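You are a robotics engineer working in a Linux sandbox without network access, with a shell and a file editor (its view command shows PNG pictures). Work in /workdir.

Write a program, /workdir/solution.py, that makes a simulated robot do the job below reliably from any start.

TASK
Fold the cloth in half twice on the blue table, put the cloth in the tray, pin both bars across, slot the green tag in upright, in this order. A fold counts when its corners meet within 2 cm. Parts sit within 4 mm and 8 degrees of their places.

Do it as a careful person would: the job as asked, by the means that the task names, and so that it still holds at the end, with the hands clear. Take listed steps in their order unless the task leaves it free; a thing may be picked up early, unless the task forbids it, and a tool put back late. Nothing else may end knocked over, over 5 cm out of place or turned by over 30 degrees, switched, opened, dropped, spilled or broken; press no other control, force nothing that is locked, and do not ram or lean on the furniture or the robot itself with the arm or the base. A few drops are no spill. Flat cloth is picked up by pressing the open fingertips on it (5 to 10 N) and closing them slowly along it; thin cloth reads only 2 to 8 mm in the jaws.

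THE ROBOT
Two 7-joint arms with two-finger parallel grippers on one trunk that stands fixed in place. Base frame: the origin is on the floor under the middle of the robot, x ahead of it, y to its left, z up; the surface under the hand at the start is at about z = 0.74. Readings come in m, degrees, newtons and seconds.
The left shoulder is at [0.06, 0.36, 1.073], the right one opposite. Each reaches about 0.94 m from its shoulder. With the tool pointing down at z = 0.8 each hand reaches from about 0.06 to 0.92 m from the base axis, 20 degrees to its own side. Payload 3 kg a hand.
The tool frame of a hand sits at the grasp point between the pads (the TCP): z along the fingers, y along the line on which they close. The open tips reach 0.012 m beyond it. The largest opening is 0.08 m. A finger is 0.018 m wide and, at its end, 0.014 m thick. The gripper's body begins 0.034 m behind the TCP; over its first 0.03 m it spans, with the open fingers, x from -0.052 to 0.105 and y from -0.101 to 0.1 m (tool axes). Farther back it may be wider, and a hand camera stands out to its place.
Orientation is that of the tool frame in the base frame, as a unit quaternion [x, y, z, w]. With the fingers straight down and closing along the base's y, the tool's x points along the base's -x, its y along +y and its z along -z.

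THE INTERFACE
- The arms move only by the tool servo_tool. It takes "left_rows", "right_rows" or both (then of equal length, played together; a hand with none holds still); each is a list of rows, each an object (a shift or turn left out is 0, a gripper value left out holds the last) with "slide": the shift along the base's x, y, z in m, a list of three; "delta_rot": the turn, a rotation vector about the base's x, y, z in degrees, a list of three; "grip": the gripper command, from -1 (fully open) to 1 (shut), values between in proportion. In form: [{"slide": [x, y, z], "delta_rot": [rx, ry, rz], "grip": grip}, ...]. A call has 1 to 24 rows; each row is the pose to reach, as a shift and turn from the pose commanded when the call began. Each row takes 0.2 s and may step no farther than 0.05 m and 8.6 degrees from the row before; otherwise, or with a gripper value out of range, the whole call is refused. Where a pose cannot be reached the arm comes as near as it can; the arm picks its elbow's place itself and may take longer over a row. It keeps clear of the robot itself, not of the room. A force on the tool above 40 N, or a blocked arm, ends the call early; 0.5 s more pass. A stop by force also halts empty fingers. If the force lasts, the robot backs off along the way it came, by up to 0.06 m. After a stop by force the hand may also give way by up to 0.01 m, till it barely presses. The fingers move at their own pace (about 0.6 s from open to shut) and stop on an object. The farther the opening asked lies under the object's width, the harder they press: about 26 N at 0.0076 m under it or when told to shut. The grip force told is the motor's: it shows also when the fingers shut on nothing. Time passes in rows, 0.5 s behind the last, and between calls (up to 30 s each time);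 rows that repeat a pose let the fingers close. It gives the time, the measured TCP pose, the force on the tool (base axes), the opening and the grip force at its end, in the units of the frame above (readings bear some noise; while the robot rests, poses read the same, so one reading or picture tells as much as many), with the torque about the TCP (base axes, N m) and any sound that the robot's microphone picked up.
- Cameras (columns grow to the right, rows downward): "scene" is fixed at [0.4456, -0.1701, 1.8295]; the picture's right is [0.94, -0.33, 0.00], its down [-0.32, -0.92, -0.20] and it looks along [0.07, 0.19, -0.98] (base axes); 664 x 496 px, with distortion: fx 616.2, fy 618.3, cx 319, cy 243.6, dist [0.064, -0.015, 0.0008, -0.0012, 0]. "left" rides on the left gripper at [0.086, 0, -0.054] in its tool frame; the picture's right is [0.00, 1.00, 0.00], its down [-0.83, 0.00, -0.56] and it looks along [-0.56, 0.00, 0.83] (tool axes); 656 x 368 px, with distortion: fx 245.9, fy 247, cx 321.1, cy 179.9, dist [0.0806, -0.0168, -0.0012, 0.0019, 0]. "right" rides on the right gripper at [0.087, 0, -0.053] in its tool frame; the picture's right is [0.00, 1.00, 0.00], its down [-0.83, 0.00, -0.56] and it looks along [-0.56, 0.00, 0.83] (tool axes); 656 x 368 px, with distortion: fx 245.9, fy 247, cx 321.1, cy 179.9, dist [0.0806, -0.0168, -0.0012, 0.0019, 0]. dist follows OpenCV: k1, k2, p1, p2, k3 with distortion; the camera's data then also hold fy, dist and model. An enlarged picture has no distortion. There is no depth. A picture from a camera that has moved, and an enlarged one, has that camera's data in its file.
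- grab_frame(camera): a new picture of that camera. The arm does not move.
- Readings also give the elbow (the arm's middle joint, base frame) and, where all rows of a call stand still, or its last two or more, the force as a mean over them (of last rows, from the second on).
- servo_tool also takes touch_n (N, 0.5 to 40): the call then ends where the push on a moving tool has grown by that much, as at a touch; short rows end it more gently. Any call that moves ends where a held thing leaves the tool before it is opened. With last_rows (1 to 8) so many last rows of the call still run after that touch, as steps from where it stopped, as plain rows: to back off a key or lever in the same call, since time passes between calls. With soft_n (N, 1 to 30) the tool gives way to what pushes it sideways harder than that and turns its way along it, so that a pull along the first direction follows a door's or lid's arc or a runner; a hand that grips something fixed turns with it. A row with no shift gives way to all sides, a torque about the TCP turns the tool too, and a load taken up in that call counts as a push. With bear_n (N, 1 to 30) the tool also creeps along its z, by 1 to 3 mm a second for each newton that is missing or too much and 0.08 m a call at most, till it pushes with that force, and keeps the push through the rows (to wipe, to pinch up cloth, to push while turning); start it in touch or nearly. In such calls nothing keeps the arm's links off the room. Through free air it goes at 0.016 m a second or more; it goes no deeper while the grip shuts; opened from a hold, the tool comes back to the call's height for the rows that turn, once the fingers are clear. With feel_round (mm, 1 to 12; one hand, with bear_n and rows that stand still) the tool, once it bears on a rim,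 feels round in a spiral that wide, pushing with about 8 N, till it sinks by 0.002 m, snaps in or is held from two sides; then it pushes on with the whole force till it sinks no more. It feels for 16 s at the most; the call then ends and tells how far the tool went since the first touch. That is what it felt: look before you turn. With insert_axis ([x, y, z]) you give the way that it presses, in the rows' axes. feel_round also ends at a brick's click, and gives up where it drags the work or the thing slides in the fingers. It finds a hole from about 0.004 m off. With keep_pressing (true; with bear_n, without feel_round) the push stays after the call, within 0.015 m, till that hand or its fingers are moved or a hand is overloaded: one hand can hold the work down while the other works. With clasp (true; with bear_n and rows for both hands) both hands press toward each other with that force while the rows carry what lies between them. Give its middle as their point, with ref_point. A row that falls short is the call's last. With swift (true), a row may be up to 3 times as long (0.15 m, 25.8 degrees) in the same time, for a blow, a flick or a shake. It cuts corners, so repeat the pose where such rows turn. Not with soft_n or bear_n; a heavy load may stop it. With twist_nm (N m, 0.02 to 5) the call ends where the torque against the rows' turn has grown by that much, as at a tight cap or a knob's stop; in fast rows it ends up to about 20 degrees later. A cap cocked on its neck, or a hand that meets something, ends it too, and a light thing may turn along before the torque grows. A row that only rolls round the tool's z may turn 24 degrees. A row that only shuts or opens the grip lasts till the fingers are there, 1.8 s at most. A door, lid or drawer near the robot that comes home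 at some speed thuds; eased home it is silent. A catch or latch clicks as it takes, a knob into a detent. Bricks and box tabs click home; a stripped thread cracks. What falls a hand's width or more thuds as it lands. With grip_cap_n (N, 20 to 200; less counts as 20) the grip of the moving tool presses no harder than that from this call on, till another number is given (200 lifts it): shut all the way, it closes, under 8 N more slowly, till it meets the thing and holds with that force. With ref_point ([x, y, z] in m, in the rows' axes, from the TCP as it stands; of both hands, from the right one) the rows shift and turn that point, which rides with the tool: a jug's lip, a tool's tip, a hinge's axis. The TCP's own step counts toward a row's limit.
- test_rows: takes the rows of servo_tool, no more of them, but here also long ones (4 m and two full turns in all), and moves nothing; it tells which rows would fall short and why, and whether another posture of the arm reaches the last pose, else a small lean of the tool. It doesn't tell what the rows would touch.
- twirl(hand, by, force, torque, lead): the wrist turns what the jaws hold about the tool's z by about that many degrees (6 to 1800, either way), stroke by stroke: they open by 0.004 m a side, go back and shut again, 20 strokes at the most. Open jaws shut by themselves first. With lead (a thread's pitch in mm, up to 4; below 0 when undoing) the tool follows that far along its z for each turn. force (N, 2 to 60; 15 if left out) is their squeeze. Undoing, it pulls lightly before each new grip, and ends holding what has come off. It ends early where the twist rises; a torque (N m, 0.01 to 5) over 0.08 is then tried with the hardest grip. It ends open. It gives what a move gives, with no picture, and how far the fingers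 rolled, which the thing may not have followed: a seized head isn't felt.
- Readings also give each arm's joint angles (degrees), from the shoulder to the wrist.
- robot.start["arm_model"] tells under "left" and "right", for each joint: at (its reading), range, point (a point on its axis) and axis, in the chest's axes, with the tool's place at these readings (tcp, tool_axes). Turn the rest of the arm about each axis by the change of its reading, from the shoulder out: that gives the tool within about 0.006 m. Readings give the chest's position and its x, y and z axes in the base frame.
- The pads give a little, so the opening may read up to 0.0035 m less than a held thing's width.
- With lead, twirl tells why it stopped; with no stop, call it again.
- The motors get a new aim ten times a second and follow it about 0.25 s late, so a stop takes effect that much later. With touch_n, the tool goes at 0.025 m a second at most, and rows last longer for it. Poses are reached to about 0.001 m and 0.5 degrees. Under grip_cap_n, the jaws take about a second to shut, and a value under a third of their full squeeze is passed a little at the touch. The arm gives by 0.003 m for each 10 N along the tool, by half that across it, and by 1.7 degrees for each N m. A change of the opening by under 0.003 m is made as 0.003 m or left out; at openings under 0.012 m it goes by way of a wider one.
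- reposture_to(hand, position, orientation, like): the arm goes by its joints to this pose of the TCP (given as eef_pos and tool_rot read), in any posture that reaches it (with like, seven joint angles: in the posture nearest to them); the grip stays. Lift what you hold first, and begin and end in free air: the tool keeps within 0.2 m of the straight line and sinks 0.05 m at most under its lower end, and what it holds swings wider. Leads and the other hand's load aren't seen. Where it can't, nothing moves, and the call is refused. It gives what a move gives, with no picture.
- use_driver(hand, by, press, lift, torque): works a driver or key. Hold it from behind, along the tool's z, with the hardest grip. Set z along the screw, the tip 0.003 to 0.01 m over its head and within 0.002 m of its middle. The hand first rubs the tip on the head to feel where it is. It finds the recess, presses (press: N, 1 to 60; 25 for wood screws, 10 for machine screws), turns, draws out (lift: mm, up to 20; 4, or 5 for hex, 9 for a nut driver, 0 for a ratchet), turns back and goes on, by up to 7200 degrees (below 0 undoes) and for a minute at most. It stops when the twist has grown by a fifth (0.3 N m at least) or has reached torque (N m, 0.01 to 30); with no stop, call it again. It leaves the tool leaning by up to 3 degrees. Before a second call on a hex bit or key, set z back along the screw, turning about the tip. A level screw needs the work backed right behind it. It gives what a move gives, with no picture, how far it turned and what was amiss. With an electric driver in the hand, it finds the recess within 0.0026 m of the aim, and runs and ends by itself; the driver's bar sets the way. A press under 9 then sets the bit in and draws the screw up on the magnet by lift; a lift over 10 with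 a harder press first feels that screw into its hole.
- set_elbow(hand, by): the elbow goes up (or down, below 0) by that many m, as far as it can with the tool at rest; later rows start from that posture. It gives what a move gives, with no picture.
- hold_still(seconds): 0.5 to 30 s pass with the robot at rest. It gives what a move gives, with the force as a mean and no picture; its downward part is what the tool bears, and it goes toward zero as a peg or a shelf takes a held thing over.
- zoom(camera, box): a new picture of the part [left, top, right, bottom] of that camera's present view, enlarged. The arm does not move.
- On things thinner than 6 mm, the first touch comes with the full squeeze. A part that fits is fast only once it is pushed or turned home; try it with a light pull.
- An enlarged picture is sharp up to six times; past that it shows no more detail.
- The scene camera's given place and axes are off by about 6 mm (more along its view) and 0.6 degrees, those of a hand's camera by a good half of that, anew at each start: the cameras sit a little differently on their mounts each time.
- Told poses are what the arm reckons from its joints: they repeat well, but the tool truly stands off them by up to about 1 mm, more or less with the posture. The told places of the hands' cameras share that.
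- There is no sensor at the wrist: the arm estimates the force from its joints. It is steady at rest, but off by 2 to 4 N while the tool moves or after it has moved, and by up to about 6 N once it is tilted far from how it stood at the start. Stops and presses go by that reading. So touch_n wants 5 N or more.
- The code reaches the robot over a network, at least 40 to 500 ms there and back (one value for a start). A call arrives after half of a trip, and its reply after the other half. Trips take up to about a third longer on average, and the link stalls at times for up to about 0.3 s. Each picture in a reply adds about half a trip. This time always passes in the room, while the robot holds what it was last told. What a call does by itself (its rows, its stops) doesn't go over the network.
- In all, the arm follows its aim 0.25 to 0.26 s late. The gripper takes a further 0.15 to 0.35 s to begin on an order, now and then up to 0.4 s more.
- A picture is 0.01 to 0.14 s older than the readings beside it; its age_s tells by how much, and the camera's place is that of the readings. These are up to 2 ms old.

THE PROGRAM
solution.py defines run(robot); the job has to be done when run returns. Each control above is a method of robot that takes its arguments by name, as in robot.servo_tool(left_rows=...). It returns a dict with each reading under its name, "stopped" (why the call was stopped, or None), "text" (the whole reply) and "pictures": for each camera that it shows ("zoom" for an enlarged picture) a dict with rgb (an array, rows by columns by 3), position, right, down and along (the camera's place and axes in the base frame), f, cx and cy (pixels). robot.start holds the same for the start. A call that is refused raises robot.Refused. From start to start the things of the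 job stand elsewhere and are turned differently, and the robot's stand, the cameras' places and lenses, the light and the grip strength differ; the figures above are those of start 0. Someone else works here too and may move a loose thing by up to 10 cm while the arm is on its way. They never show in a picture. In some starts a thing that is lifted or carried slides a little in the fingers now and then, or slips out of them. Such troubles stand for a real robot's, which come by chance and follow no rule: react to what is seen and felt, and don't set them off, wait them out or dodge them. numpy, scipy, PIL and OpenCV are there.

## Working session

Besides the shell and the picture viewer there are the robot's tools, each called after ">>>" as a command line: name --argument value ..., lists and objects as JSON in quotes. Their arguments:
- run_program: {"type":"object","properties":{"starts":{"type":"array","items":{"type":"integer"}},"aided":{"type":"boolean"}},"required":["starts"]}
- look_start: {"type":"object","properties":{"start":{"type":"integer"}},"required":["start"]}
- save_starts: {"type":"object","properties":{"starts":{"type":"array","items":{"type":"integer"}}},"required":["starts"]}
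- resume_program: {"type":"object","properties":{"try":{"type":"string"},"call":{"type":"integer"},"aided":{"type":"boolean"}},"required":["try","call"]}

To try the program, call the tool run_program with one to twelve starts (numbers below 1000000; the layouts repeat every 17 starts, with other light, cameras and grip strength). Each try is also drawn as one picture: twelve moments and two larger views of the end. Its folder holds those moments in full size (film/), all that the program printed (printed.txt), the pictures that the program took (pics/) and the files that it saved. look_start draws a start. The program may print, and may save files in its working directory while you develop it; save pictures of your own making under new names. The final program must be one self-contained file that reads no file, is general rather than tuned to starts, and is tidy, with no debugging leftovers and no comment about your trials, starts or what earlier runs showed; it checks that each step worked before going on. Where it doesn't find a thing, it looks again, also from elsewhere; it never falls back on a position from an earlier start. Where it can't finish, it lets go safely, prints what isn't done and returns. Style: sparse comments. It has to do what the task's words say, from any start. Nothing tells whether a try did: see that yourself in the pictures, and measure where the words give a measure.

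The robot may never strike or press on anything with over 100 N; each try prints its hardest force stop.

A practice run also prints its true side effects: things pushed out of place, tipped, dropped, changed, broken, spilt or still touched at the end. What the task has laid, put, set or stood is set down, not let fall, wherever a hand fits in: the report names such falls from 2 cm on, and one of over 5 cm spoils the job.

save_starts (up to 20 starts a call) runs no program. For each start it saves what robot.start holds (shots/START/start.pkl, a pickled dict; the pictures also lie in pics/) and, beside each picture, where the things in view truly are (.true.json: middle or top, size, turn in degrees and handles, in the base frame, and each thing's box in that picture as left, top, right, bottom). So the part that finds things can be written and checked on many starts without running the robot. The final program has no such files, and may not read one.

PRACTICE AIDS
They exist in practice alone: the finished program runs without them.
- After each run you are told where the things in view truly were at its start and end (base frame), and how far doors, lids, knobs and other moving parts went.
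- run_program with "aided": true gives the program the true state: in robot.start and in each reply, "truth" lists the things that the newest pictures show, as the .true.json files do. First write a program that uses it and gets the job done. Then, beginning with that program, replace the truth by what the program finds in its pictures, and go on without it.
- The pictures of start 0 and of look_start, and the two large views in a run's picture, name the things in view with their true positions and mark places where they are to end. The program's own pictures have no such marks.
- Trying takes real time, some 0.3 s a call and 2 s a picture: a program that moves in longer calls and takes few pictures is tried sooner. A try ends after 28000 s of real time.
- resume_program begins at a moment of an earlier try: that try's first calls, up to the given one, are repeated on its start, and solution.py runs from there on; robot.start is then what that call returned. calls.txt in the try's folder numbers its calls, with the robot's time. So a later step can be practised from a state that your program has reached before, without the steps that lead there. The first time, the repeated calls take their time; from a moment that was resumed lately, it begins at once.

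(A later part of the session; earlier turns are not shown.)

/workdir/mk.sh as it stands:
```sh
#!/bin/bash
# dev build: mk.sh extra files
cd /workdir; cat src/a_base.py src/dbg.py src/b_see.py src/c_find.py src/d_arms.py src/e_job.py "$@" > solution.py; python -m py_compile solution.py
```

```bash
cd /workdir && sed -n 1,330p src/e_job.py
```

```text
class Job:
    def __init__(self, robot):
        self.arms = Arms(robot)
        self.corner = self.cloth = self.tray = self.tag = self.rod = self.legs = self.back_tip = None
        self.bars = []
        self.offset = ROD_GRIP
        self.to_do = ["fold the cloth twice", "put it in the tray", "pin both bars", "slot the green tag"]

    def spot(self, x, y, z):
        """A place measured from the table's near right corner."""
        return level(self.corner + vec(x, y, 0), z)

    def attempt(self, step, *hands, tries=4):
        """Repeats a step till it works; after a mishap the hands let go and draw back."""
        for _ in range(tries):
            try:
                return step()
            except Mishap as mishap:
                trouble = mishap
                note("MISHAP", step.__name__, mishap)  # dbg
                self.arms.let_go(*hands)
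        raise GiveUp(trouble)

    # Finding things

    def overviews(self, middle):
        """Wide views of the table: the scene camera's first, then the hands'."""
        arms = self.arms
        arms.home(*HANDS)
        yield arms.view("scene")
        for hand, yaw, offset in (("right", 0, -0.1), ("left", 0, 0.15), ("right", 50, 0), ("left", -50, 0)):
            view = arms.look(hand, level(middle + offset * Y, TABLE), yaw, 10, 0.48)
            arms.home(hand)
            yield view

    def survey(self):
        middle = vec(0.6, 0, TABLE)
        for view in self.overviews(middle):
            self.corner = find_table(view) if self.corner is None else self.corner
            self.cloth = self.cloth or find_cloth(view, middle - 0.1 * Y, 0.25)
            self.tray = self.tray or find_tray(view, middle + 0.2 * Y, 0.25)
            check(self, "survey")  # dbg
            if self.corner is not None and self.cloth and self.tray:
                return
        raise GiveUp("the table, the cloth and the tray were not all found")

    def calibrate(self, hand):
        """Corrects the hand's camera by three views of the open cloth; gives the last, widest one."""
        arms, side = self.arms, SIDE[hand]
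        for _ in range(3):
            middle = self.cloth[0]
            end = middle + side * 0.1 * Y
            views = [arms.look(hand, end, -160 * side, 0, 0.27), arms.look(hand, end, -90 * side, 10, 0.19),
                     arms.look(hand, middle - 0.02 * X, 0, 8, 0.42)]
            self.cloth = find_cloth(views[-1], middle, 0.12) or self.cloth
            mount = find_mount(views, *self.cloth)
            note("mount", hand, mount is not None and (np.degrees(mount[:3]), mount[3:] * 1000))  # dbg
            if mount is not None:
                arms.mount[hand] = mount
                return views[-1]
        raise GiveUp(f"the {hand} camera could not be checked on the cloth")

    def prepare(self):
        self.survey()
        self.calibrate("left")
        self.arms.home("left")
        view = self.calibrate("right")
        corner = find_table(view)
        if corner is not None and np.linalg.norm(corner - self.corner) < 0.04:
            self.corner = corner
        self.bars = find_bars(view, self.spot(0.38, 0.2, TABLE), 0.2)
        green = find_green(view, self.spot(0.35, 0.35, TAG_TOP), 0.25)
        self.tag = (self.spot(0.3, 0.35, TAG_TOP) if green is None else green.mean(0)), 90
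        check(self, "survey")  # dbg

    def locate_tray(self, hand):
        for yaw, distance in ((90, 0.33), (90, 0.42), (30, 0.45)):
            for _ in range(2):
                guess = self.tray[0]
                found = find_tray(self.arms.look(hand, guess, -SIDE[hand] * yaw, 5, distance), guess, 0.13)
                if not found:
                    break
                self.tray = found
                check(self, "tray")  # dbg
                if np.linalg.norm(found[0] - guess) < 0.03:
                    return
        raise GiveUp("the tray is not to be seen")

    def locate_bar(self, guess, yaw=0):
        """The middle and heading of the loose bar nearest to the guess; any other one is noted."""
        views = [(guess, yaw, 0.28), (guess, yaw, 0.42), (guess, 60, 0.36),
                 (self.spot(0.25, 0.2, TABLE), 0, 0.45), (self.spot(0.25, 0.5, TABLE), 50, 0.45)]
        for target, yaw, distance in views:
            for _ in range(2):
                view = self.arms.look("right", target, yaw, 5, distance, width=0.08)
                loose = [bar for bar in find_bars(view, target, 0.2) if gap_to(bar[0], self.tray, TRAY) > 0]
                if not loose:
                    break
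                nearest, *others = sorted(loose, key=lambda bar: np.linalg.norm(bar[0] - guess))
                self.bars = others or [bar for bar in self.bars if np.linalg.norm(bar[0] - nearest[0]) > 0.03]
                bar = refine_bar(view, *nearest)
                if bar and np.linalg.norm(bar[0] - target) < 0.05 and distance < 0.3:
                    check(self, "bar", *bar)  # dbg
                    return bar
                target, distance = nearest[0], 0.28
        raise GiveUp("a bar is not to be seen")

    def locate_rod(self):
        """Finds the bar that lies under the cloth by its bare end."""
        middle, course = self.rod
        self.arms.home("left")
        for yaw, distance in ((course, 0.28), (course, 0.36), (course + 40, 0.3)):
            found = find_rod(self.arms.look("right", middle, yaw, 5, distance, width=0.08), middle, course)
            if found:
                self.rod = found
                check(self, "bar", *found)  # dbg
                return
        raise GiveUp("the bar under the cloth is not to be seen")

    def locate_tag(self, hand, guess):
        """The green tag's place and heading, and whether it stands upright."""
        wide = [(self.spot(0.25, y, TAG_TOP), 0.4) for y in (0.3, 0.5)]
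        for target, distance in [(guess, 0.2), (guess, 0.32), *wide]:
            for _ in range(3):
                view = self.arms.look(hand, level(target, TAG_TOP), 0, -5, distance, width=0.08)
                green = find_green(view, level(target, TAG_TOP), 0.25)
                if green is None:
                    break
                place = green.mean(0)
                if distance < 0.3 and np.linalg.norm((place - target)[:2]) < 0.03:
                    fallen = find_fallen_tag(view, place)
                    found = fallen or find_tag(view, place)
                    note("REL tag", found, bool(fallen), [(t["centre"], t["yaw"], t["tilt"]) for t in truths("green tag")])  # dbg
                    if found:
                        return *found, not fallen
                target, distance = place, 0.2
        raise GiveUp("the green tag is not to be seen")

    def cloth_ends(self, width):
        """Brings each hand over its end of the flat cloth; gives the middles of those ends."""
        arms = self.arms
        for _ in range(4):
            middle, yaw = self.cloth
            along = heading(yaw + 90)
            for hand in HANDS:
                arms.rise(hand, 0.85)
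            arms.move({hand: (level(middle + SIDE[hand] * 0.15 * along, 0.86), opposed(hand, yaw + 90, 5))
                       for hand in HANDS}, width=0.08, rest=1)
            views = {hand: arms.view(hand) for hand in HANDS}
            ends = {hand: find_cloth_end(views[hand], middle + SIDE[hand] * CLOTH[1] / 2 * along,
                                         SIDE[hand] * along, width) for hand in HANDS}
            check(self, "ends", ends)  # dbg
            if all(end is not None for end in ends.values()):
                self.cloth = (ends["left"] + ends["right"]) / 2, bearing(ends["left"] - ends["right"]) - 90
                return ends
            arms.home("left")
            self.cloth = find_cloth(arms.look("right", middle, 0, 8, 0.42), middle, 0.15, width) or self.cloth
        raise GiveUp("the cloth does not lie as it should")

    # Handling the bars

    def choose_grip(self, middle, course):
        """How far short of a bar's middle the fingers have room, and the hand's turn there."""
        along, upright, options = heading(course), facing(course, BAR_PITCH), []
        for offset in (ROD_GRIP, 0.1, 0.06, 0.03, 0, -0.03, -0.06, -0.09):
            point = level(middle - offset * along, BAR_GRIP)
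            tips = [point + side * 0.023 * heading(course + 90) for side in (-1, 1)]
            room = min([0.009, gap_to(self.tag[0], (point, course), (0.19, 0.24))]
                       + [gap_to(tip, bar, BAR) for tip in tips for bar in self.bars])
            turn = leaning("right", point, upright, point, along, 25)[1]
            options.append((-room, round((turn * upright.inv()).magnitude(), 2), offset, turn))
        return min(options, key=lambda option: option[:2])[1:]

    def close_on_bar(self, point, turn, width):
        arms = self.arms
        arms.rise("right", point[2] + 0.07)
        arms.go("right", point + 0.07 * Z, turn, width=width)
        arms.go("right", point + 0.025 * Z, step=0.015)
        if arms.go("right", point, step=0.005, touch_n=9) and arms.aim["right"][0][2] > point[2] + 0.004:
            raise Mishap("the fingers met something above the bar")
        arms.grip(["right"], [0], grip_cap_n=200)
        if abs(arms.width("right") - BAR[1]) > 0.004:
            raise Mishap("the bar was missed")

    def bar_slide(self):
        """How far the held bar lies ahead of its place in the right hand, judged by its near hole."""
        position, turn = self.arms.pose("right")
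        frame = turn * facing(0, BAR_PITCH).inv()
        expected = position + frame.apply(vec(self.offset - HOLE, 0, TABLE + BAR_HEIGHT - BAR_GRIP))
        hole = find_hole(self.arms.view("right", fingers=False), expected, frame.apply(X), frame.apply(Y))
        note("in hand", None if hole is None else frame.inv().apply(hole - expected) * 1000)  # dbg
        check(self, "held", "right")  # dbg
        return np.inf if hole is None else (hole - expected) @ frame.apply(X)

    def set_bar_down(self, middle, course):
        """Carries the held bar low over the table, and lays it with its middle at the given place."""
        arms = self.arms
        position, turn = arms.aim["right"]
        point = level(middle - self.offset * heading(course), BAR_GRIP)
        self.bars.insert(0, (level(middle, TABLE + BAR_HEIGHT), course))
        turn = spin(Z, course - yaw_of(turn)) * turn
        arms.go("right", level(self.spot(0.16, 0.2, 0), position[2] + 0.06), turn, step=0.03)
        arms.go("right", level(point, position[2]), step=0.03)
        arms.go("right", point + 0.03 * Z, step=0.02)
        arms.go("right", point, step=0.005, touch_n=9)
        arms.grip(["right"], [0.04])
        arms.rise("right", 0.86)

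    def take_bar(self):
        """Lifts a loose bar squarely by its right end; one that lies awkwardly is first moved into the open."""
        arms, clearing = self.arms, self.spot(0.1, 0.21, TABLE)
        for _ in range(3):
            guess = min((bar[0] for bar in self.bars), key=lambda middle: middle[0], default=self.spot(0.38, 0.2, TABLE))
            middle, course = self.locate_bar(guess)
            course = 70 + wrap(course - 70, 180)
            lean, self.offset, turn = self.choose_grip(middle, course)
            note("grip", lean, self.offset)  # dbg
            square = lean == 0 and self.offset >= ROD_GRIP
            try:
                self.close_on_bar(level(middle - self.offset * heading(course), BAR_GRIP + 0.02 * lean), turn, 0.033)
                if square:
                    slide = self.bar_slide()
                    if abs(slide) > 0.008:
                        raise Mishap("the bar was moved")
                    self.offset += slide
                arms.shift(["right"], 0.04 * Z, step=0.01)
            except Mishap:
                self.bars.insert(0, (middle, course))
                raise
            if square:
                return
            self.set_bar_down(clearing, 90)
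        raise Mishap("the bar cannot be gripped squarely")

    # The first fold

    def check_cloth_held(self):
        if not all(0.001 < self.arms.width(hand) < 0.012 for hand in HANDS):
            raise Mishap("the cloth is not in both hands")

    def pinch_midline(self):
        arms = self.arms
        ends, course = self.cloth_ends(CLOTH[0]), self.cloth[1] + 90
        inward = {"left": vec(-0.03, 0, 0), "right": vec(0.03, 0.002, 0)}
        arms.move({hand: (level(ends[hand] + spin(Z, course).apply(inward[hand]), TABLE + 0.022),
                          opposed(hand, course, 5)) for hand in HANDS}, step=0.025, width=0.04)
        for hand in HANDS:
            arms.shift([hand], -0.014 * Z, step=0.002, touch_n=5)
        arms.grip(HANDS, [0.04, 0.04, *np.linspace(0.04, 0, 9), 0, 0], bear_n=5, grip_cap_n=40)
        self.check_cloth_held()
        arms.shift(HANDS, 0.13 * Z, step=0.012)
        self.check_cloth_held()

    def pinch_fold(self, ends):
        """Takes the folded strip up again by its fold, sliding the fingers up to it from outside."""
        arms, yaw = self.arms, self.cloth[1]
        across, along = heading(yaw), heading(yaw + 90)
        arms.move({hand: (level(ends[hand] - 0.056 * across - SIDE[hand] * 0.033 * along, TABLE + 0.068),
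                          opposed(hand, yaw + 90, 5)) for hand in HANDS}, width=0.04)
        arms.trace(HANDS, [-0.05 * Z, 0.01 * across - 0.05 * Z], 0.01)
        arms.grip(HANDS, [0.03, 0.02, 0.01, 0], grip_cap_n=40)
        self.check_cloth_held()
        arms.trace(HANDS, [0.1 * t * across + 0.123 * (1 - (1 - t) ** 1.3) * Z for t in np.linspace(0.1, 1, 10)], 0.013)
        self.check_cloth_held()
        way = arms.aim["left"][0] - arms.aim["right"][0]
        slack = (CLOTH[1] - 0.066) * unit(way) - way
        if slack @ way > 0.002:
            arms.move({hand: (position + SIDE[hand] * 0.45 * slack, turn)
                       for hand, (position, turn) in arms.aim.items()}, step=0.01)

    def drape(self, middle, yaw):
        """Lays the cloth that hangs by its fold down as a strip, trailing the hems so that none curls."""
        arms, paths = self.arms, {}
        start = level(middle + 0.1 * heading(yaw), TABLE + 0.14)
        arms.swing(HANDS, arms.between(), start, yaw + 90 - bearing(arms.aim["left"][0] - arms.between()), pace=3)
        chain = spin(Z, yaw).apply([(0, 0, -0.012), (-0.045, 0, -0.026), (-0.08, 0, -0.037), (-0.15, 0, -0.119)])
        for hand, (position, _) in arms.aim.items():
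            paths[hand] = [(*leaning(hand, point, opposed(hand, yaw + 90, 5), point), None)
                           for point in position + walk(chain, 0.01)]
        self.cloth = middle, yaw
        arms.play(paths)
        arms.grip(HANDS, [0.04, 0.04])
        arms.shift(HANDS, 0.1 * Z, step=0.025)
        strip(self, "draped")  # dbg

    def fold_lengthwise(self):
        self.pinch_midline()
        self.drape(self.spot(0.23, 0.22, TABLE), 0)

    # The second fold

    def lay_out_rod(self):
        """Lays a bar across the table's near edge, to fold the strip over."""
        self.arms.home("left")
        self.take_bar()
        place = self.spot(0.045, 0.22, TABLE + BAR_HEIGHT)
        self.set_bar_down(place, 0)
        self.arms.shift(["right"], vec(0.15, 0, 0.06))
        self.arms.settle("right")
        middle, course = self.locate_bar(place)
        self.rod = middle, wrap(course, 180)
        if np.linalg.norm(middle - place) > 0.015 or abs(self.rod[1]) > 3:
            self.bars.insert(0, self.rod)
            raise Mishap("the bar does not lie where it was put")

    def drape_over_rod(self):
        """Lays the strip across the rod, a little off its middle, till it lies so."""
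        aim, bias = vec(EDGE - ROD_GRIP - CLOTH[0] / 4, -ROD_LEAD, 0), vec(0.005, 0, 0)
        for again in range(5):
            ends = self.cloth_ends(CLOTH[0] / 2)
            middle, course = self.rod
            miss = spin(Z, -course).apply(self.cloth[0] - middle) - aim
            note("REL strip miss", np.round(miss[:2] * 1000, 1), "yaw", round(self.cloth[1] - course, 1))  # dbg
            if abs(miss[0]) < 0.012 and abs(miss[1]) < 0.004 and abs(self.cloth[1] - course) < 4:
                return
            bias -= 0.5 * np.clip(miss, -0.01, 0.01) * (again > 0)
            self.pinch_fold(ends)
            self.drape(middle + spin(Z, course).apply(aim + bias), course)
            self.locate_rod()
        raise GiveUp("the strip does not come to lie right over the bar")

    def rod_axes(self):
        """The way the held rod points, and the way that the cloth is laid down across it."""
        course = yaw_of(self.arms.aim["right"][1])
        return heading(course), heading(course - 90)

    def leg_tips(self, view, lengths):
        """Where the corners of the back and the front leg appear, if they hang that far down."""
```

```bash
cd /workdir && sed -n 331,650p src/e_job.py; cat dev/r3.py dev/x2.py dev/xr.py; cat lg.sh ed.py
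```

```text
        position, (along, ahead) = self.arms.aim["right"][0], self.rod_axes()
        return [find_leg_tip(view, position + EDGE * along + side * ahead - length * Z, along)
                for side, length in zip((-0.025, 0.019), lengths)]

    def level_rod(self):
        """Tilts the right hand till the rod, which may have sagged in the fingers, is level."""
        arms, length = self.arms, self.offset + BAR[0] / 2
        position, (along, ahead) = arms.aim["right"][0], self.rod_axes()
        tip = position + length * along + (TABLE - BAR_GRIP) * Z
        for _ in range(4):
            sag = find_sag(arms.look("left", tip - 0.09 * Z, bearing(-along), -30, 0.24), tip, ahead)
            note("REL sag", round(sag * 1000, 1))  # dbg
            check(self, "held", "right")  # dbg
            if abs(sag) < 0.004:
                return
            arms.go("right", position, spin(ahead, np.clip(np.degrees(sag / length), -2, 8)) * arms.aim["right"][1])
        raise Mishap("the rod does not come level")

    def measure_legs(self):
        """How far the back and the front leg hang below the hand, by a low view and one from above."""
        arms, usual = self.arms, LEGS / 2 + vec(-0.015, 0.015)
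        position, (along, _) = arms.aim["right"][0], self.rod_axes()
        low = arms.look("left", position + EDGE * along - LEGS / 2 * Z, bearing(-along), -30, 0.24, True)
        say(self, "A")  # dbg
        arms.go("left", position + (SPAN + 0.11) * along + 0.03 * Z, facing(bearing(-along), BAR_PITCH))
        arms.go("left", position + SPAN * along + 0.03 * Z, rest=2)
        high = arms.zoom("left", 70)
        say(self, "B")  # dbg
        lengths = []
        for first, second in zip(self.leg_tips(low, usual), self.leg_tips(high, usual)):
            slopes = [(tip - view.eye) @ along / (view.eye - tip)[2] for tip, view in ((first, low), (second, high))]
            lengths.append(position[2] - first[2] + (second - first) @ along / (slopes[0] - slopes[1]))
        note("REL legs", np.round(np.array(lengths) * 1000, 1))  # dbg
        if abs(sum(lengths) - LEGS) > 0.03:
            raise Mishap("the cloth does not hang as it should")
        # The back leg's outermost corner may be that of its shorter layer.
        return max(lengths[0], LEGS - 0.002 - lengths[1]), lengths[1]

    def clamp(self):
        """Levels the rod and measures the cloth on it; then the left hand grips the rod through the cloth."""
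        arms = self.arms
        along, ahead = self.rod_axes()
        arms.grip(["left"], [0.06, 0.06])
        arms.rise("left", arms.aim["right"][0][2] + 0.03)
        arms.go("left", arms.aim["right"][0] + (SPAN + 0.17) * along + 0.03 * Z, facing(bearing(-along), BAR_PITCH))
        self.level_rod()
        self.legs = self.measure_legs()
        arms.shift(["left"], -0.032 * Z, step=0.016)
        arms.grip(["left"], [0.04, 0.032, 0.028, 0], grip_cap_n=40)
        if abs(arms.width("left") - BAR[1] - 0.003) > 0.005:
            raise Mishap("the left hand missed the rod")
        tip = self.leg_tips(arms.zoom("left", 70), self.legs)[0] - arms.between()
        self.back_tip = vec(tip @ along, tip @ ahead)
        say(self, "C")  # dbg
        note("REL back", np.round((self.back_tip + (SPAN / 2, 0)) * 1000, 1))  # dbg

    def grip_rod(self):
        arms = self.arms
        middle, course = self.rod
        self.offset = ROD_GRIP
        point, turn = level(middle - ROD_GRIP * heading(course), BAR_GRIP + 0.001), facing(course, BAR_PITCH)
        arms.home("left")
        arms.go("right", level(middle + 0.07 * heading(course), 0.92), turn, width=0.04)
        arms.settle("right")
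        self.close_on_bar(point, turn, 0.04)
        if abs(self.bar_slide()) > 0.008:
            raise Mishap("the rod was moved")

    def lift_strip(self):
        """Lifts the rod with the strip hanging over it."""
        arms = self.arms
        self.drape_over_rod()
        try:
            self.grip_rod()
            arms.go("right", level(arms.aim["right"][0], HANG), step=0.012)
        except Mishap:
            arms.let_go("right")
            self.locate_rod()
            raise

    def present_rod(self):
        """Brings the cloth on the rod over the bare table, where the left hand takes the rod's tip."""
        position, turn = self.arms.aim["right"]
        self.arms.swing(["right"], position, self.spot(0.09, 0.13, position[2]), 90 - yaw_of(turn), pace=5)
        say(self, "turned")  # dbg
        self.attempt(self.clamp)

    def hang_on_rod(self):
        self.attempt(self.lay_out_rod, "right")
        self.attempt(self.lift_strip, *HANDS)
        self.arms.swing(["right"], np.zeros(3), 0.12 * X, 0)
        self.arms.settle("right", 12)
        self.present_rod()

    def trail_front_leg(self, floor):
        """Drags the longer leg till its hem lies flat and abreast of the other's; gives the hem's outer end."""
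        arms = self.arms
        along, ahead = self.rod_axes()
        touch = (floor + self.legs[1] - arms.between()[2]) * Z
        arms.trace(HANDS, [touch + 0.009 * Z, touch + 0.04 * ahead - 0.011 * Z, touch + 0.07 * ahead - 0.019 * Z])
        say(self, "drag")  # dbg
        strayed, chain = 0, [0.012 * ahead, -0.018 * ahead]
        for _ in range(3):
            arms.trace(HANDS, chain, 0.01)
            near = level(arms.aim["right"][0] + EDGE * along + 0.005 * ahead, floor + 0.001)
            hem = find_hem(arms.zoom("left", 70), near, along)
            miss = (hem - arms.between()) @ along - self.back_tip[0] - 0.007
            say(self, "hover")  # dbg
            note("REL miss", np.round(((hem - arms.between()) @ ahead - self.back_tip[1]) * 1000, 1), np.round(miss * 1000, 1))  # dbg
            side = np.clip(strayed + 2 * miss, -0.03, 0.03) - strayed
            if abs(side) < 0.007:
                break
            strayed += side
            chain = [0.02 * ahead, side * along + 0.03 * ahead, side * along]
        return hem

    def lay(self, floor):
        """Lays the hanging cloth down, the shorter leg's corners on those of the longer one; gives their place."""
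        arms, ahead = self.arms, self.rod_axes()[1]
        hem = self.trail_front_leg(floor)
        over = ((hem - arms.between()) @ ahead - self.back_tip[1] - 0.009) * ahead
        height = arms.between()[2]
        land = over + (floor + self.legs[0] - height) * Z
        end = level(land + (self.legs[0] - 0.085) * ahead, TABLE + 0.072 - height)
        arms.trace(HANDS, [over, land, land + 0.015 * (ahead - Z), end])
        say(self, "laid")  # dbg
        return hem - 0.003 * ahead

    def check_corners(self, hem):
        """The left hand lets go and looks down on the corners; gives how far apart they lie."""
        arms = self.arms
        along, ahead = self.rod_axes()
        arms.grip(["left"], [0.05])
        arms.rise("left", 0.86)
        view = arms.look("left", hem + 0.015 * ahead, bearing(-along), 0, 0.2, True)
        note("HEM", hem.tolist())  # dbg
        say(self, "free")  # dbg
        note("REL estimate", round(corner_gap(view, hem, along) * 1000, 1))  # dbg
        return corner_gap(view, hem, along)

    def fold_on_table(self):
        arms = self.arms
        arms.swing(HANDS, np.zeros(3), -0.06 * X, 0)
        hem = self.lay(TABLE)
        arms.trace(HANDS, [vec(0.008, 0, -0.03), vec(0.01, 0, -0.049)])
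        return hem

    def take_up_again(self):
        """Draws the rod into the end of the fold and lifts the cloth; the rod's roll lets one leg hang longer."""
        arms = self.arms
        if not arms.holds("right"):
            self.locate_rod()
            self.grip_rod()
        arms.home("left")
        position, turn = arms.aim["right"]
        along, ahead = self.rod_axes()
        self.rod = level(position + self.offset * along + 0.04 * ahead, TABLE + BAR_HEIGHT), bearing(along)
        arms.go("right", level(position + 0.056 * ahead, TABLE + 0.025), spin(along, 27) * turn, step=0.006)
        say(self, "pushed")  # dbg
        arms.trace(["right"], [x * ahead + z * Z for x, z in ((0.01, 0.025), (-0.03, 0.085), (-0.09, 0.155), (-0.13, 0.195))])
        arms.go("right", level(arms.aim["right"][0] - 0.02 * ahead, HANG), turn, step=0.015)

    def lay_in_tray(self):
        arms = self.arms
        for _ in range(3):
            middle, yaw = self.tray
            goal = level(middle + spin(Z, yaw).apply(vec(-0.12, 0.065 - EDGE, 0)), HANG + 0.02)
            arms.swing(HANDS, arms.aim["right"][0], goal, yaw + 90 - yaw_of(arms.aim["right"][1]))
            seen = find_tray(arms.view("left"), middle, 0.13)
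            note("REL tray now", seen and (seen[0] - middle) * 1000)  # dbg
            if not seen or np.linalg.norm(seen[0] - middle) < 0.01:
                break
            self.tray = seen
        hem = self.lay(TABLE + 0.004)
        note("REL rod in tray", np.round((arms.aim["right"][0] - middle) * 1000))  # dbg
        arms.shift(HANDS, 0.006 * self.rod_axes()[1] - 0.018 * Z, step=0.005, touch_n=8)
        return hem

    def lift_from_tray(self):
        arms, ahead = self.arms, self.rod_axes()[1]
        arms.home("left")
        rise = (HANG + 0.02 - arms.aim["right"][0][2]) * Z
        arms.trace(["right"], [0.4 * rise - 0.02 * ahead, 0.75 * rise - 0.07 * ahead, rise - 0.09 * ahead])

    def fold_and_stow(self):
        """Makes the second fold on the table and moves the cloth into the tray, again if the corners do not meet."""
        for margin in (0.0025, 0.0025, 0.0015, 0.001, 0.0005, 0):
            folded = self.check_corners(self.fold_on_table()) < MEET
            self.attempt(self.take_up_again, "right")
            if folded:
                self.locate_tray("left")
                self.present_rod()
                hem = self.lay_in_tray()
                if self.check_corners(hem) < MEET - margin:
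                    break
                self.lift_from_tray()
            self.present_rod()
        else:
            raise GiveUp("the cloth's corners do not meet")
        self.arms.shift(["right"], -0.19 * self.rod_axes()[0], step=0.012)
        if self.check_corners(hem) > MEET + 0.006:
            raise GiveUp("the fold came apart as the bar was drawn out")
        self.arms.home("left")

    # Pinning and tagging

    def push_home(self, hand, seat, turn):
        """Lowers the held part into its seat, feeling round for it if it lands on a rim."""
        arms = self.arms
        for _ in range(2):
            position = arms.aim[hand][0]
            arms.go(hand, level(position, seat[2] - 0.004), turn, step=0.003, touch_n=7)
            note("seat", (arms.aim[hand][0] - seat) * 1000)  # dbg
            if arms.aim[hand][0][2] < seat[2] + 0.004:
                return True
            with suppress(Mishap):
                arms.grip([hand], [None, None], bear_n=8, feel_round=6, insert_axis=[0, 0, -1])
        return False

    def pin_bar(self, pins):
        """Sets a loose bar on the pair of pins that stands this far from the tray's middle."""
        arms = self.arms
        self.take_bar()
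        self.locate_tray("left")
        arms.home("left")
        middle, course = self.tray[0] + pins * heading(self.tray[1]), self.tray[1] + 90
        above, turn = BAR_GRIP + RIM - TABLE + 0.045, facing(course, BAR_PITCH)
        arms.rise("right", above)
        arms.go("right", level(middle - self.offset * heading(course), above), turn, rest=1)
        slide = self.bar_slide()
        if abs(slide) < 0.008:
            seat = level(middle - (self.offset + slide) * heading(course), above - 0.045)
            arms.go("right", seat + 0.03 * Z, step=0.01)
            if self.push_home("right", seat, turn):
                arms.grip(["right"], [0.034, 0.034])
                if is_pinned(arms.look("right", level(middle, RIM), course - 90, -10, 0.27, width=0.08), middle, course):
                    return
                self.close_on_bar(seat, turn, 0.04)
            arms.rise("right", above)
        self.set_bar_down(self.spot(0.1, 0.21, TABLE), 90)
        raise Mishap("the bar did not go onto its pins")

    def pin_bars(self):
        with suppress(Mishap):
            self.set_bar_down(self.spot(0.1, 0.21, TABLE), 90)
        for pins in PINS:
            self.attempt(lambda: self.pin_bar(pins), "right", tries=5)

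    def take_standing_tag(self, hand, top, course):
        """Lifts the tag by its faces; gives the hand's shift and turn over a pocket that faces the robot."""
        arms, yaw = self.arms, -90 * SIDE[hand]
        arms.go(hand, top + 0.05 * Z, facing(yaw + wrap(course - 90, 180)), width=0.03)
        arms.go(hand, level(top, TAG_GRIP), step=0.005, touch_n=8)
        arms.grip([hand], [0.012, 0])
        if not 0.001 < arms.width(hand) < 2 * TAG_THICKNESS:
            raise Mishap("the tag was missed")
        arms.shift([hand], 0.06 * Z, step=0.008)
        return np.zeros(3), facing(yaw)

    def take_fallen_tag(self, middle, course):
        """Slides the tag into the open, and there takes it by its edges with the hand leaning forward."""
        arms, clearing = self.arms, self.spot(0.15, 0.2, TABLE)
        for _ in range(4):
            if np.linalg.norm(middle - clearing) < 0.05 and abs(course) < 30:
                break
            arms.go("right", middle + 0.1 * Z, facing(90), width=0)
            arms.go("right", middle + 0.03 * Z, step=0.02)
            arms.go("right", middle + 0.005 * Z, step=0.003, touch_n=5)
            arms.go("right", level(clearing, arms.aim["right"][0][2]), step=0.012, bear_n=6)
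            arms.go("right", arms.aim["right"][0], facing(90 - np.clip(course, -90, 150)), bear_n=6)
            middle, course, _ = self.locate_tag("right", clearing)
        point = middle + 0.023 * heading(course)
        arms.go("right", point + 0.08 * Z, facing(course, 40), width=0.064)
        arms.go("right", point + 0.025 * Z, step=0.02)
        arms.go("right", point + 0.005 * Z, step=0.002, touch_n=5)
        arms.shift(["right"], 0.0015 * Z)
        arms.grip(["right"], [0.056, 0])
        if abs(arms.width("right") - TAG[0]) > 0.005:
            raise Mishap("the tag was missed")
        height = arms.pose("right")[0][2] - TABLE - TAG_THICKNESS / 2
        arms.go("right", level(point, TAG_GRIP + 0.06), step=0.01)
        return -height * X, facing(0, -50)

    def slot_tag(self):
        arms, stand = self.arms, self.tag[0]
        pocket = self.tray[0] + POCKET * heading(self.tray[1])
        hand = min(HANDS, key=lambda h: max(stretch(h, level(p, TAG_GRIP), facing(0)) for p in (stand, pocket)))
        arms.home(*HANDS)
        self.locate_tray(hand)
        square = spin(Z, self.tray[1])
        pocket = level(self.tray[0] + square.apply(POCKET * X), TAG_GRIP - 0.001)
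        place, course, upright = self.locate_tag(hand, stand)
        self.tag = place, course
        if upright:
            shift, turn = self.take_standing_tag(hand, place, course)
        else:
            arms.home(hand)
            hand = "right"
            shift, turn = self.take_fallen_tag(place, course)
        seat, turn, position = pocket + square.apply(shift), square * turn, arms.aim[hand][0]
        arms.go(hand, vec(seat[0] + 0.02, min(position[1], seat[1]), position[2]), turn, step=0.03)
        arms.go(hand, level(seat, position[2]), step=0.03)
        arms.go(hand, seat + 0.04 * Z, step=0.01, rest=2)
        check(self, "held", hand)  # dbg
        if not self.push_home(hand, seat, turn):
            arms.rise(hand, position[2])
            arms.go(hand, self.spot(0.15, 0.25, position[2]))
            raise Mishap("the tag did not go into its pocket")
        arms.grip([hand], [arms.width(hand) + 0.018] * 2)
        place, course, upright = self.locate_tag(hand, pocket)
        self.tag = place, course
        if not upright or np.linalg.norm((place - pocket)[:2]) > 0.007:
            raise Mishap("the tag does not stand in its pocket")


def run(robot):
    robot = Counted(robot); job = Job(robot); arms = job.arms
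    A = lambda n, *h: (n, lambda: job.attempt(getattr(job, n), *h))
    P = lambda n: (n, getattr(job, n))
    try:
        steps(robot, job, [P("prepare"), A("fold_lengthwise", *HANDS), P("hang_on_rod"), P("fold_and_stow")])
    except Exception:
        import traceback; note("CRASH", traceback.format_exc()[-500:].replace("\n", " | "))


def run(robot):
    job = Job(robot); arms = job.arms
    try:
        arms.home(*HANDS); arms.view("scene")
        t = [t for t in truths("tray") if "top" in t][0]; g = truths("green tag")[0]
        job.tray = level(t["top"], RIM), 0; job.tag = level(g["centre"], TAG_TOP), 90
        job.corner = vec(*truths("blue table")[0]["top"]) - vec(0.299, 0.665, 0)
        arms.go("right", job.tag[0] + 0.1 * Z, facing(90))
        job.take_standing_tag("right", job.tag[0], 90)
        arms.go("right", job.spot(0.1, 0.4, TAG_GRIP + 0.06), facing(60))
        arms.go("right", job.spot(0.16, 0.39, TAG_GRIP + 0.01), spin(Y, 25) * facing(60))
        arms.grip(["right"], [0.03, 0.03])
        job.attempt(job.slot_tag, *HANDS)
    except Exception:
        import traceback; note("CRASH", traceback.format_exc()[-300:].replace("\n", " | "))


def restore(robot):
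    import glob
    robot = Counted(robot); job = Job(robot)
    f = min(glob.glob(ckey(robot.start).split("_")[0] + "_*"), key=lambda f: np.abs(np.array(f[:-4].split("_")[1:], float) - np.array(ckey(robot.start)[:-4].split("_")[1:], float)).sum())
    name, state, arms = pickle.load(open(f, "rb")); job.__dict__.update(state); job.arms.__dict__.update(arms); note("RESUMED", name)
    return job
#!/bin/bash
# lg.sh runprefix [regex]
for d in /workdir/runs/$1*; do echo "== $(basename $d)"; grep -E "${2:-REL|STEP|MISHAP|CRASH|Mishap|GiveUp|Error|STOP [^s]|limit|left the}" $d/log.txt | sed 's/np.float64//g;s/array//g;s/  */ /g' | cut -c1-${W:-170}; done
import re
def sub(f,a,b,n=1):
    s=open(f).read(); assert a in s,(f,a); open(f,'w').write(s.replace(a,b,n))
def method(f,name,new):
    s=open(f).read(); m=re.search(r'    def %s\(self.*?(?=\n    def |\n    # |\Z)'%name,s,re.S); assert m,name
    new=new.strip('\n')
    open(f,'w').write(s[:m.start()]+new+'\n'+s[m.end():] if new else s[:m.start()]+s[m.end()+1:])
def func(f,name,new):
    s=open(f).read(); m=re.search(r'^def %s\(.*?(?=\n\n\S|\Z)'%name,s,re.S|re.M); assert m,name
    new=new.strip('\n')
    open(f,'w').write(s[:m.start()]+new+'\n'+s[m.end():] if new else s[:m.start()]+s[m.end()+2:])
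B,S,F,A,J,D=['/workdir/src/'+f for f in ('a_base.py','b_see.py','c_find.py','d_arms.py','e_job.py','dbg.py')]
```

```bash
cd /workdir && ./mk.sh dev/x2.py
```

```text
(no output)
```

>>> run_program --starts '[2,5]' --aided true

```text
start 2: the program ran to its end; ended at 361 s after 126 calls; force stops 0; side effects: none; picture: runs/089_start2/film.png
truly, at the start (base frame, m): cloth middle [0.58, -0.229, 0.741], its own corners [[0.445, -0.042, 0.741], [0.446, -0.402, 0.742], [0.706, -0.411, 0.741], [0.705, -0.051, 0.741]], 100% lying open; blue table top [0.699, 0.215, 0.74], turned -90.0 degrees; tray top [0.595, 0.115, 0.744], turned -90.0 degrees; keeper bar middle [0.741, -0.248, 0.748], turned -88.0 degrees; keeper bar middle [0.829, -0.295, 0.748], turned 100.0 degrees; green tag middle [0.755, -0.07, 0.78], turned -90.0 degrees; brown mailer front wall middle [0.477, 0.61, 0.741], turned to 0.0 degrees (shut 90.0, open 0.0); brown mailer right front ear middle [0.478, 0.482, 0.741], turned to -0.0 degrees (shut 90.0, open 0.0); brown mailer middle [0.57, 0.61, 0.741], turned -90.0 degrees; brown mailer left front ear middle [0.478, 0.739, 0.741], turned to -0.0 degrees (shut 90.0, open 0.0); brown mailer right outer wall middle [0.57, 0.478, 0.741], turned to 0.0 degrees (shut 90.0, open 0.0); brown mailer right wall top middle [0.57, 0.445, 0.741], turned to 0.0 degrees (shut 90.0, open 0.0); brown mailer left outer wall middle [0.57, 0.743, 0.741], turned to 0.0 degrees (shut 90.0, open 0.0); brown mailer right inner wall middle [0.57, 0.414, 0.741], turned to 0.0 degrees (shut 90.0, open 0.0); brown mailer back wall middle [0.663, 0.61, 0.741], turned to -0.0 degrees (shut 90.0, open 0.0); brown mailer left wall top middle [0.57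, 0.775, 0.741], turned to 0.0 degrees (shut 90.0, open 0.0)
truly, at the end (base frame, m): cloth middle [0.571, -0.333, 0.742], its own corners [[0.431, -0.211, 0.741], [0.443, -0.471, 0.742], [0.703, -0.473, 0.741], [0.682, -0.202, 0.741]], 77% lying open; blue table top [0.699, 0.215, 0.74], turned -90.0 degrees; tray top [0.589, 0.106, 0.744], turned -89.0 degrees; keeper bar middle [0.741, -0.248, 0.748], turned -88.0 degrees; keeper bar middle [0.829, -0.295, 0.748], turned 100.0 degrees; green tag middle [0.519, -0.062, 0.765], turned -3.0 degrees; tray middle [0.583, 0.106, 0.767], turned -89.0 degrees; brown mailer right front ear middle [0.478, 0.482, 0.741], turned to -0.0 degrees (shut 90.0, open 0.0); red tag middle [0.815, -0.07, 0.78], turned -90.0 degrees; brown mailer front wall middle [0.477, 0.61, 0.741], turned to 0.0 degrees (shut 90.0, open 0.0); brown mailer right outer wall middle [0.57, 0.478, 0.741], turned to 0.0 degrees (shut 90.0, open 0.0); brown mailer right wall top middle [0.57, 0.445, 0.741], turned to 0.0 degrees (shut 90.0, open 0.0); brown mailer right inner wall middle [0.57, 0.414, 0.741], turned to 0.0 degrees (shut 90.0, open 0.0); brown mailer middle [0.57, 0.61, 0.741], turned -90.0 degrees; binding roll middle [0.51, 0.315, 0.756], turned 90.0 degrees; brown mailer left front ear middle [0.478, 0.739, 0.741], turned to -0.0 degrees (shut 90.0, open 0.0)
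truly, parts that move: brown mailer front wall turns from 90 (shut) to 0 (open) degrees: 0 at the start, 0 to 0 on the way, 0 at the end; brown mailer right front ear turns from 90 (shut) to 0 (open) degrees: -0 at the start, -0 to -0 on the way, -0 at the end; brown mailer left front ear turns from 90 (shut) to 0 (open) degrees: -0 at the start, -0 to -0 on the way, -0 at the end; brown mailer right outer wall turns from 90 (shut) to 0 (open) degrees: 0 at the start, 0 to 0 on the way, 0 at the end; brown mailer right wall top turns from 90 (shut) to 0 (open) degrees: 0 at the start, 0 to 0 on the way, 0 at the end; brown mailer left outer wall turns from 90 (shut) to 0 (open) degrees: 0 at the start, 0 to 0 on the way, 0 at the end; brown mailer right inner wall turns from 90 (shut) to 0 (open) degrees: 0 at the start, 0 to 0 on the way, 0 at the end; brown mailer back wall turns from 90 (shut) to 0 (open) degrees: -0 at the start, -0 to -0 on the way, -0 at the end

start 5: the program ran to its end; ended at 9 s after 4 calls; force stops 0; side effects: none; picture: runs/089_start5/film.png
truly, at the start (base frame, m): cloth middle [0.53, -0.029, 0.741], its own corners [[0.395, 0.158, 0.741], [0.396, -0.202, 0.742], [0.656, -0.211, 0.741], [0.655, 0.149, 0.741]], 100% lying open; blue table top [0.649, 0.415, 0.74], turned -90.0 degrees; tray top [0.545, 0.315, 0.744], turned -90.0 degrees; keeper bar middle [0.704, -0.103, 0.748], turned -91.0 degrees; keeper bar middle [0.796, -0.103, 0.748], turned 71.0 degrees; green tag middle [0.705, 0.13, 0.78], turned -90.0 degrees; tray middle [0.539, 0.315, 0.767], turned -90.0 degrees; swatch pad middle [0.6, 0.515, 0.752], turned -180.0 degrees; binding roll middle [0.46, 0.515, 0.756], turned 90.0 degrees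; leaflet middle [0.843, 0.425, 0.873], turned -90.0 degrees; red tag middle [0.765, 0.13, 0.78], turned -90.0 degrees; brown mailer right inner wall middle [0.52, 0.614, 0.741], turned to 0.0 degrees (shut 90.0, open 0.0); brown mailer right wall top middle [0.52, 0.645, 0.741], turned to 0.0 degrees (shut 90.0, open 0.0); brown mailer right outer wall middle [0.52, 0.678, 0.741], turned to 0.0 degrees (shut 90.0, open 0.0); brown mailer right back ear middle [0.611, 0.682, 0.741], turned to 0.0 degrees (shut 90.0, open 0.0)
truly, at the end (base frame, m): cloth middle [0.53, -0.029, 0.741], its own corners [[0.395, 0.158, 0.741], [0.396, -0.202, 0.742], [0.656, -0.211, 0.741], [0.655, 0.149, 0.741]], 100% lying open; blue table top [0.649, 0.415, 0.74], turned -90.0 degrees; tray top [0.545, 0.315, 0.744], turned -90.0 degrees; keeper bar middle [0.704, -0.103, 0.748], turned -91.0 degrees; keeper bar middle [0.796, -0.103, 0.748], turned 71.0 degrees; green tag middle [0.705, 0.13, 0.78], turned -90.0 degrees; red tag middle [0.765, 0.13, 0.78], turned -90.0 degrees; label roll middle [0.89, 0.045, 0.76], turned 90.0 degrees; label roll middle [0.898, -0.03, 0.76], turned 90.0 degrees; binding roll middle [0.46, 0.515, 0.756], turned 90.0 degrees; tray middle [0.539, 0.315, 0.767], turned -90.0 degrees; label roll middle [0.89, -0.105, 0.76], turned 90.0 degrees; leaflet middle [0.843, 0.425, 0.873], turned -90.0 degrees; brown mailer right inner wall middle [0.52, 0.614, 0.741], turned to 0.0 degrees (shut 90.0, open 0.0); swatch pad middle [0.6, 0.515, 0.752], turned -180.0 degrees; brown mailer right wall top middle [0.52, 0.645, 0.741], turned to 0.0 degrees (shut 90.0, open 0.0)
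truly, parts that move: brown mailer right inner wall turns from 90 (shut) to 0 (open) degrees: 0 at the start, 0 to 0 on the way, 0 at the end; brown mailer right wall top turns from 90 (shut) to 0 (open) degrees: 0 at the start, 0 to 0 on the way, 0 at the end; brown mailer right outer wall turns from 90 (shut) to 0 (open) degrees: 0 at the start, 0 to 0 on the way, 0 at the end; brown mailer right back ear turns from 90 (shut) to 0 (open) degrees: 0 at the start, 0 to 0 on the way, 0 at the end; brown mailer front wall turns from 90 (shut) to 0 (open) degrees: 0 at the start, 0 to 0 on the way, 0 at the end; brown mailer right front ear turns from 90 (shut) to 0 (open) degrees: -0 at the start, -0 to -0 on the way, -0 at the end
```

```bash
cd /workdir && W=230 ./lg.sh 089 "REL|MISHAP|CRASH|STOP [^s]|seat|fallen|HELD" 
```

```text
== 089_start2
 45.7 fallen size [50. 70.]
 45.7 REL tag (([ 0.56, -0.07, 0.74]), (-20.55603790283203)) True [([0.561, -0.07, 0.744], -111.0, 90)]
 71.0 fallen size [69. 50.]
 71.0 REL tag (([ 0.55, -0.25, 0.74]), (0.0)) True [([0.552, -0.253, 0.744], -90.0, 90)]
 96.9 HELD green tag [ 14.9 0.5 -27.2] yaw -89.4 tilt 1 [0.78, 0.85]
 98.6 seat [-0.47 0.41 34.7 ]
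 117.5 seat [-6.37 3.71 33.4 ]
 138.7 MISHAP slot_tag the tag did not go into its pocket
 168.8 fallen size [66. 42.]
 168.8 REL tag (([ 0.56, -0.19, 0.81]), -89.02068034566048) False [([0.568, -0.2, 0.775], -90.0, 5)]
 186.4 HELD green tag [ -6.6 0.6 -41.4] yaw 0.1 tilt 3 [0.773, 0.845]
 187.9 seat [ 0.87 3.9 48. ]
 206.9 seat [ 6.07 0.6 47.8 ]
 228.2 MISHAP slot_tag the tag did not go into its pocket
 249.2 fallen size [41. 66.]
 249.2 REL tag (([ 0.55, -0.2 , 0.81]), -87.57366416839778) False [([0.551, -0.209, 0.776], -88.0, 3)]
 267.8 HELD green tag [ -7. 0. -27.] yaw -0.1 tilt 2 [0.779, 0.851]
 269.5 seat [ 0.45 -0.07 34.2 ]
 288.6 seat [-0.45 -5.27 31. ]
 309.8 MISHAP slot_tag stopped in row 8 (right hand): the held thing left the tool; the commanded pose is now the measured one
 331.7 fallen size [84. 31.]
 331.7 REL tag None False [([0.519, -0.062, 0.765], -3.0, 90)]
 333.7 fallen size [84. 33.]
 333.7 REL tag None False [([0.519, -0.062, 0.765], -3.0, 90)]
 339.3 fallen size [85. 32.]
 339.3 REL tag None False [([0.519, -0.062, 0.765], -3.0, 90)]
 341.3 fallen size [34. 84.]
 341.3 REL tag None False [([0.519, -0.062, 0.765], -3.0, 90)]
 346.9 fallen size [30. 84.]
 346.9 REL tag (([ 0.51, -0.05, 0.81]), -88.22395574664134) False [([0.519, -0.062, 0.765], -3.0, 90)]
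 356.3 MISHAP slot_tag the tag was missed
 361.1 CRASH Traceback (most recent call last): | File "solution.py", line 1415, in run | job.attempt(job.slot_tag, *HANDS) | ~~~~~~~~~~~^^^^^^^^^^^^^^^^^^^^^^ | File "solution.py", line 781, in attempt | raise GiveUp(trouble) | <
== 089_start5
 8.8 mv r [702.8 125.1 915.9] w79.9 F[ 0 -2 -1] J[ 31 72 22 28 -21 82 -48] STOP out of reach
 8.8 STOP ['right hand out of reach, approached as far as the arm can: row 18 (row 18: the arm is stretched; short by 0.005 m and 1.0 degrees)'] [[30.8, 71.6, 21.9, 28.3, -21.0, 82.0, -48.4]]
 8.8 CRASH ^^^^ | for hand, (start, way, yaw, twist, tilt, change) in legs.items()}, **options) | ^^^^^^^^^^^^^^^^^^^^^^^^^^^^^^^^^^^^^^^^^^^^^^^^^^^^^^^^^^^^^^^^^^^^^^^^^^^^^ | File "solution.py", line 644, in play | raise Mishap
```

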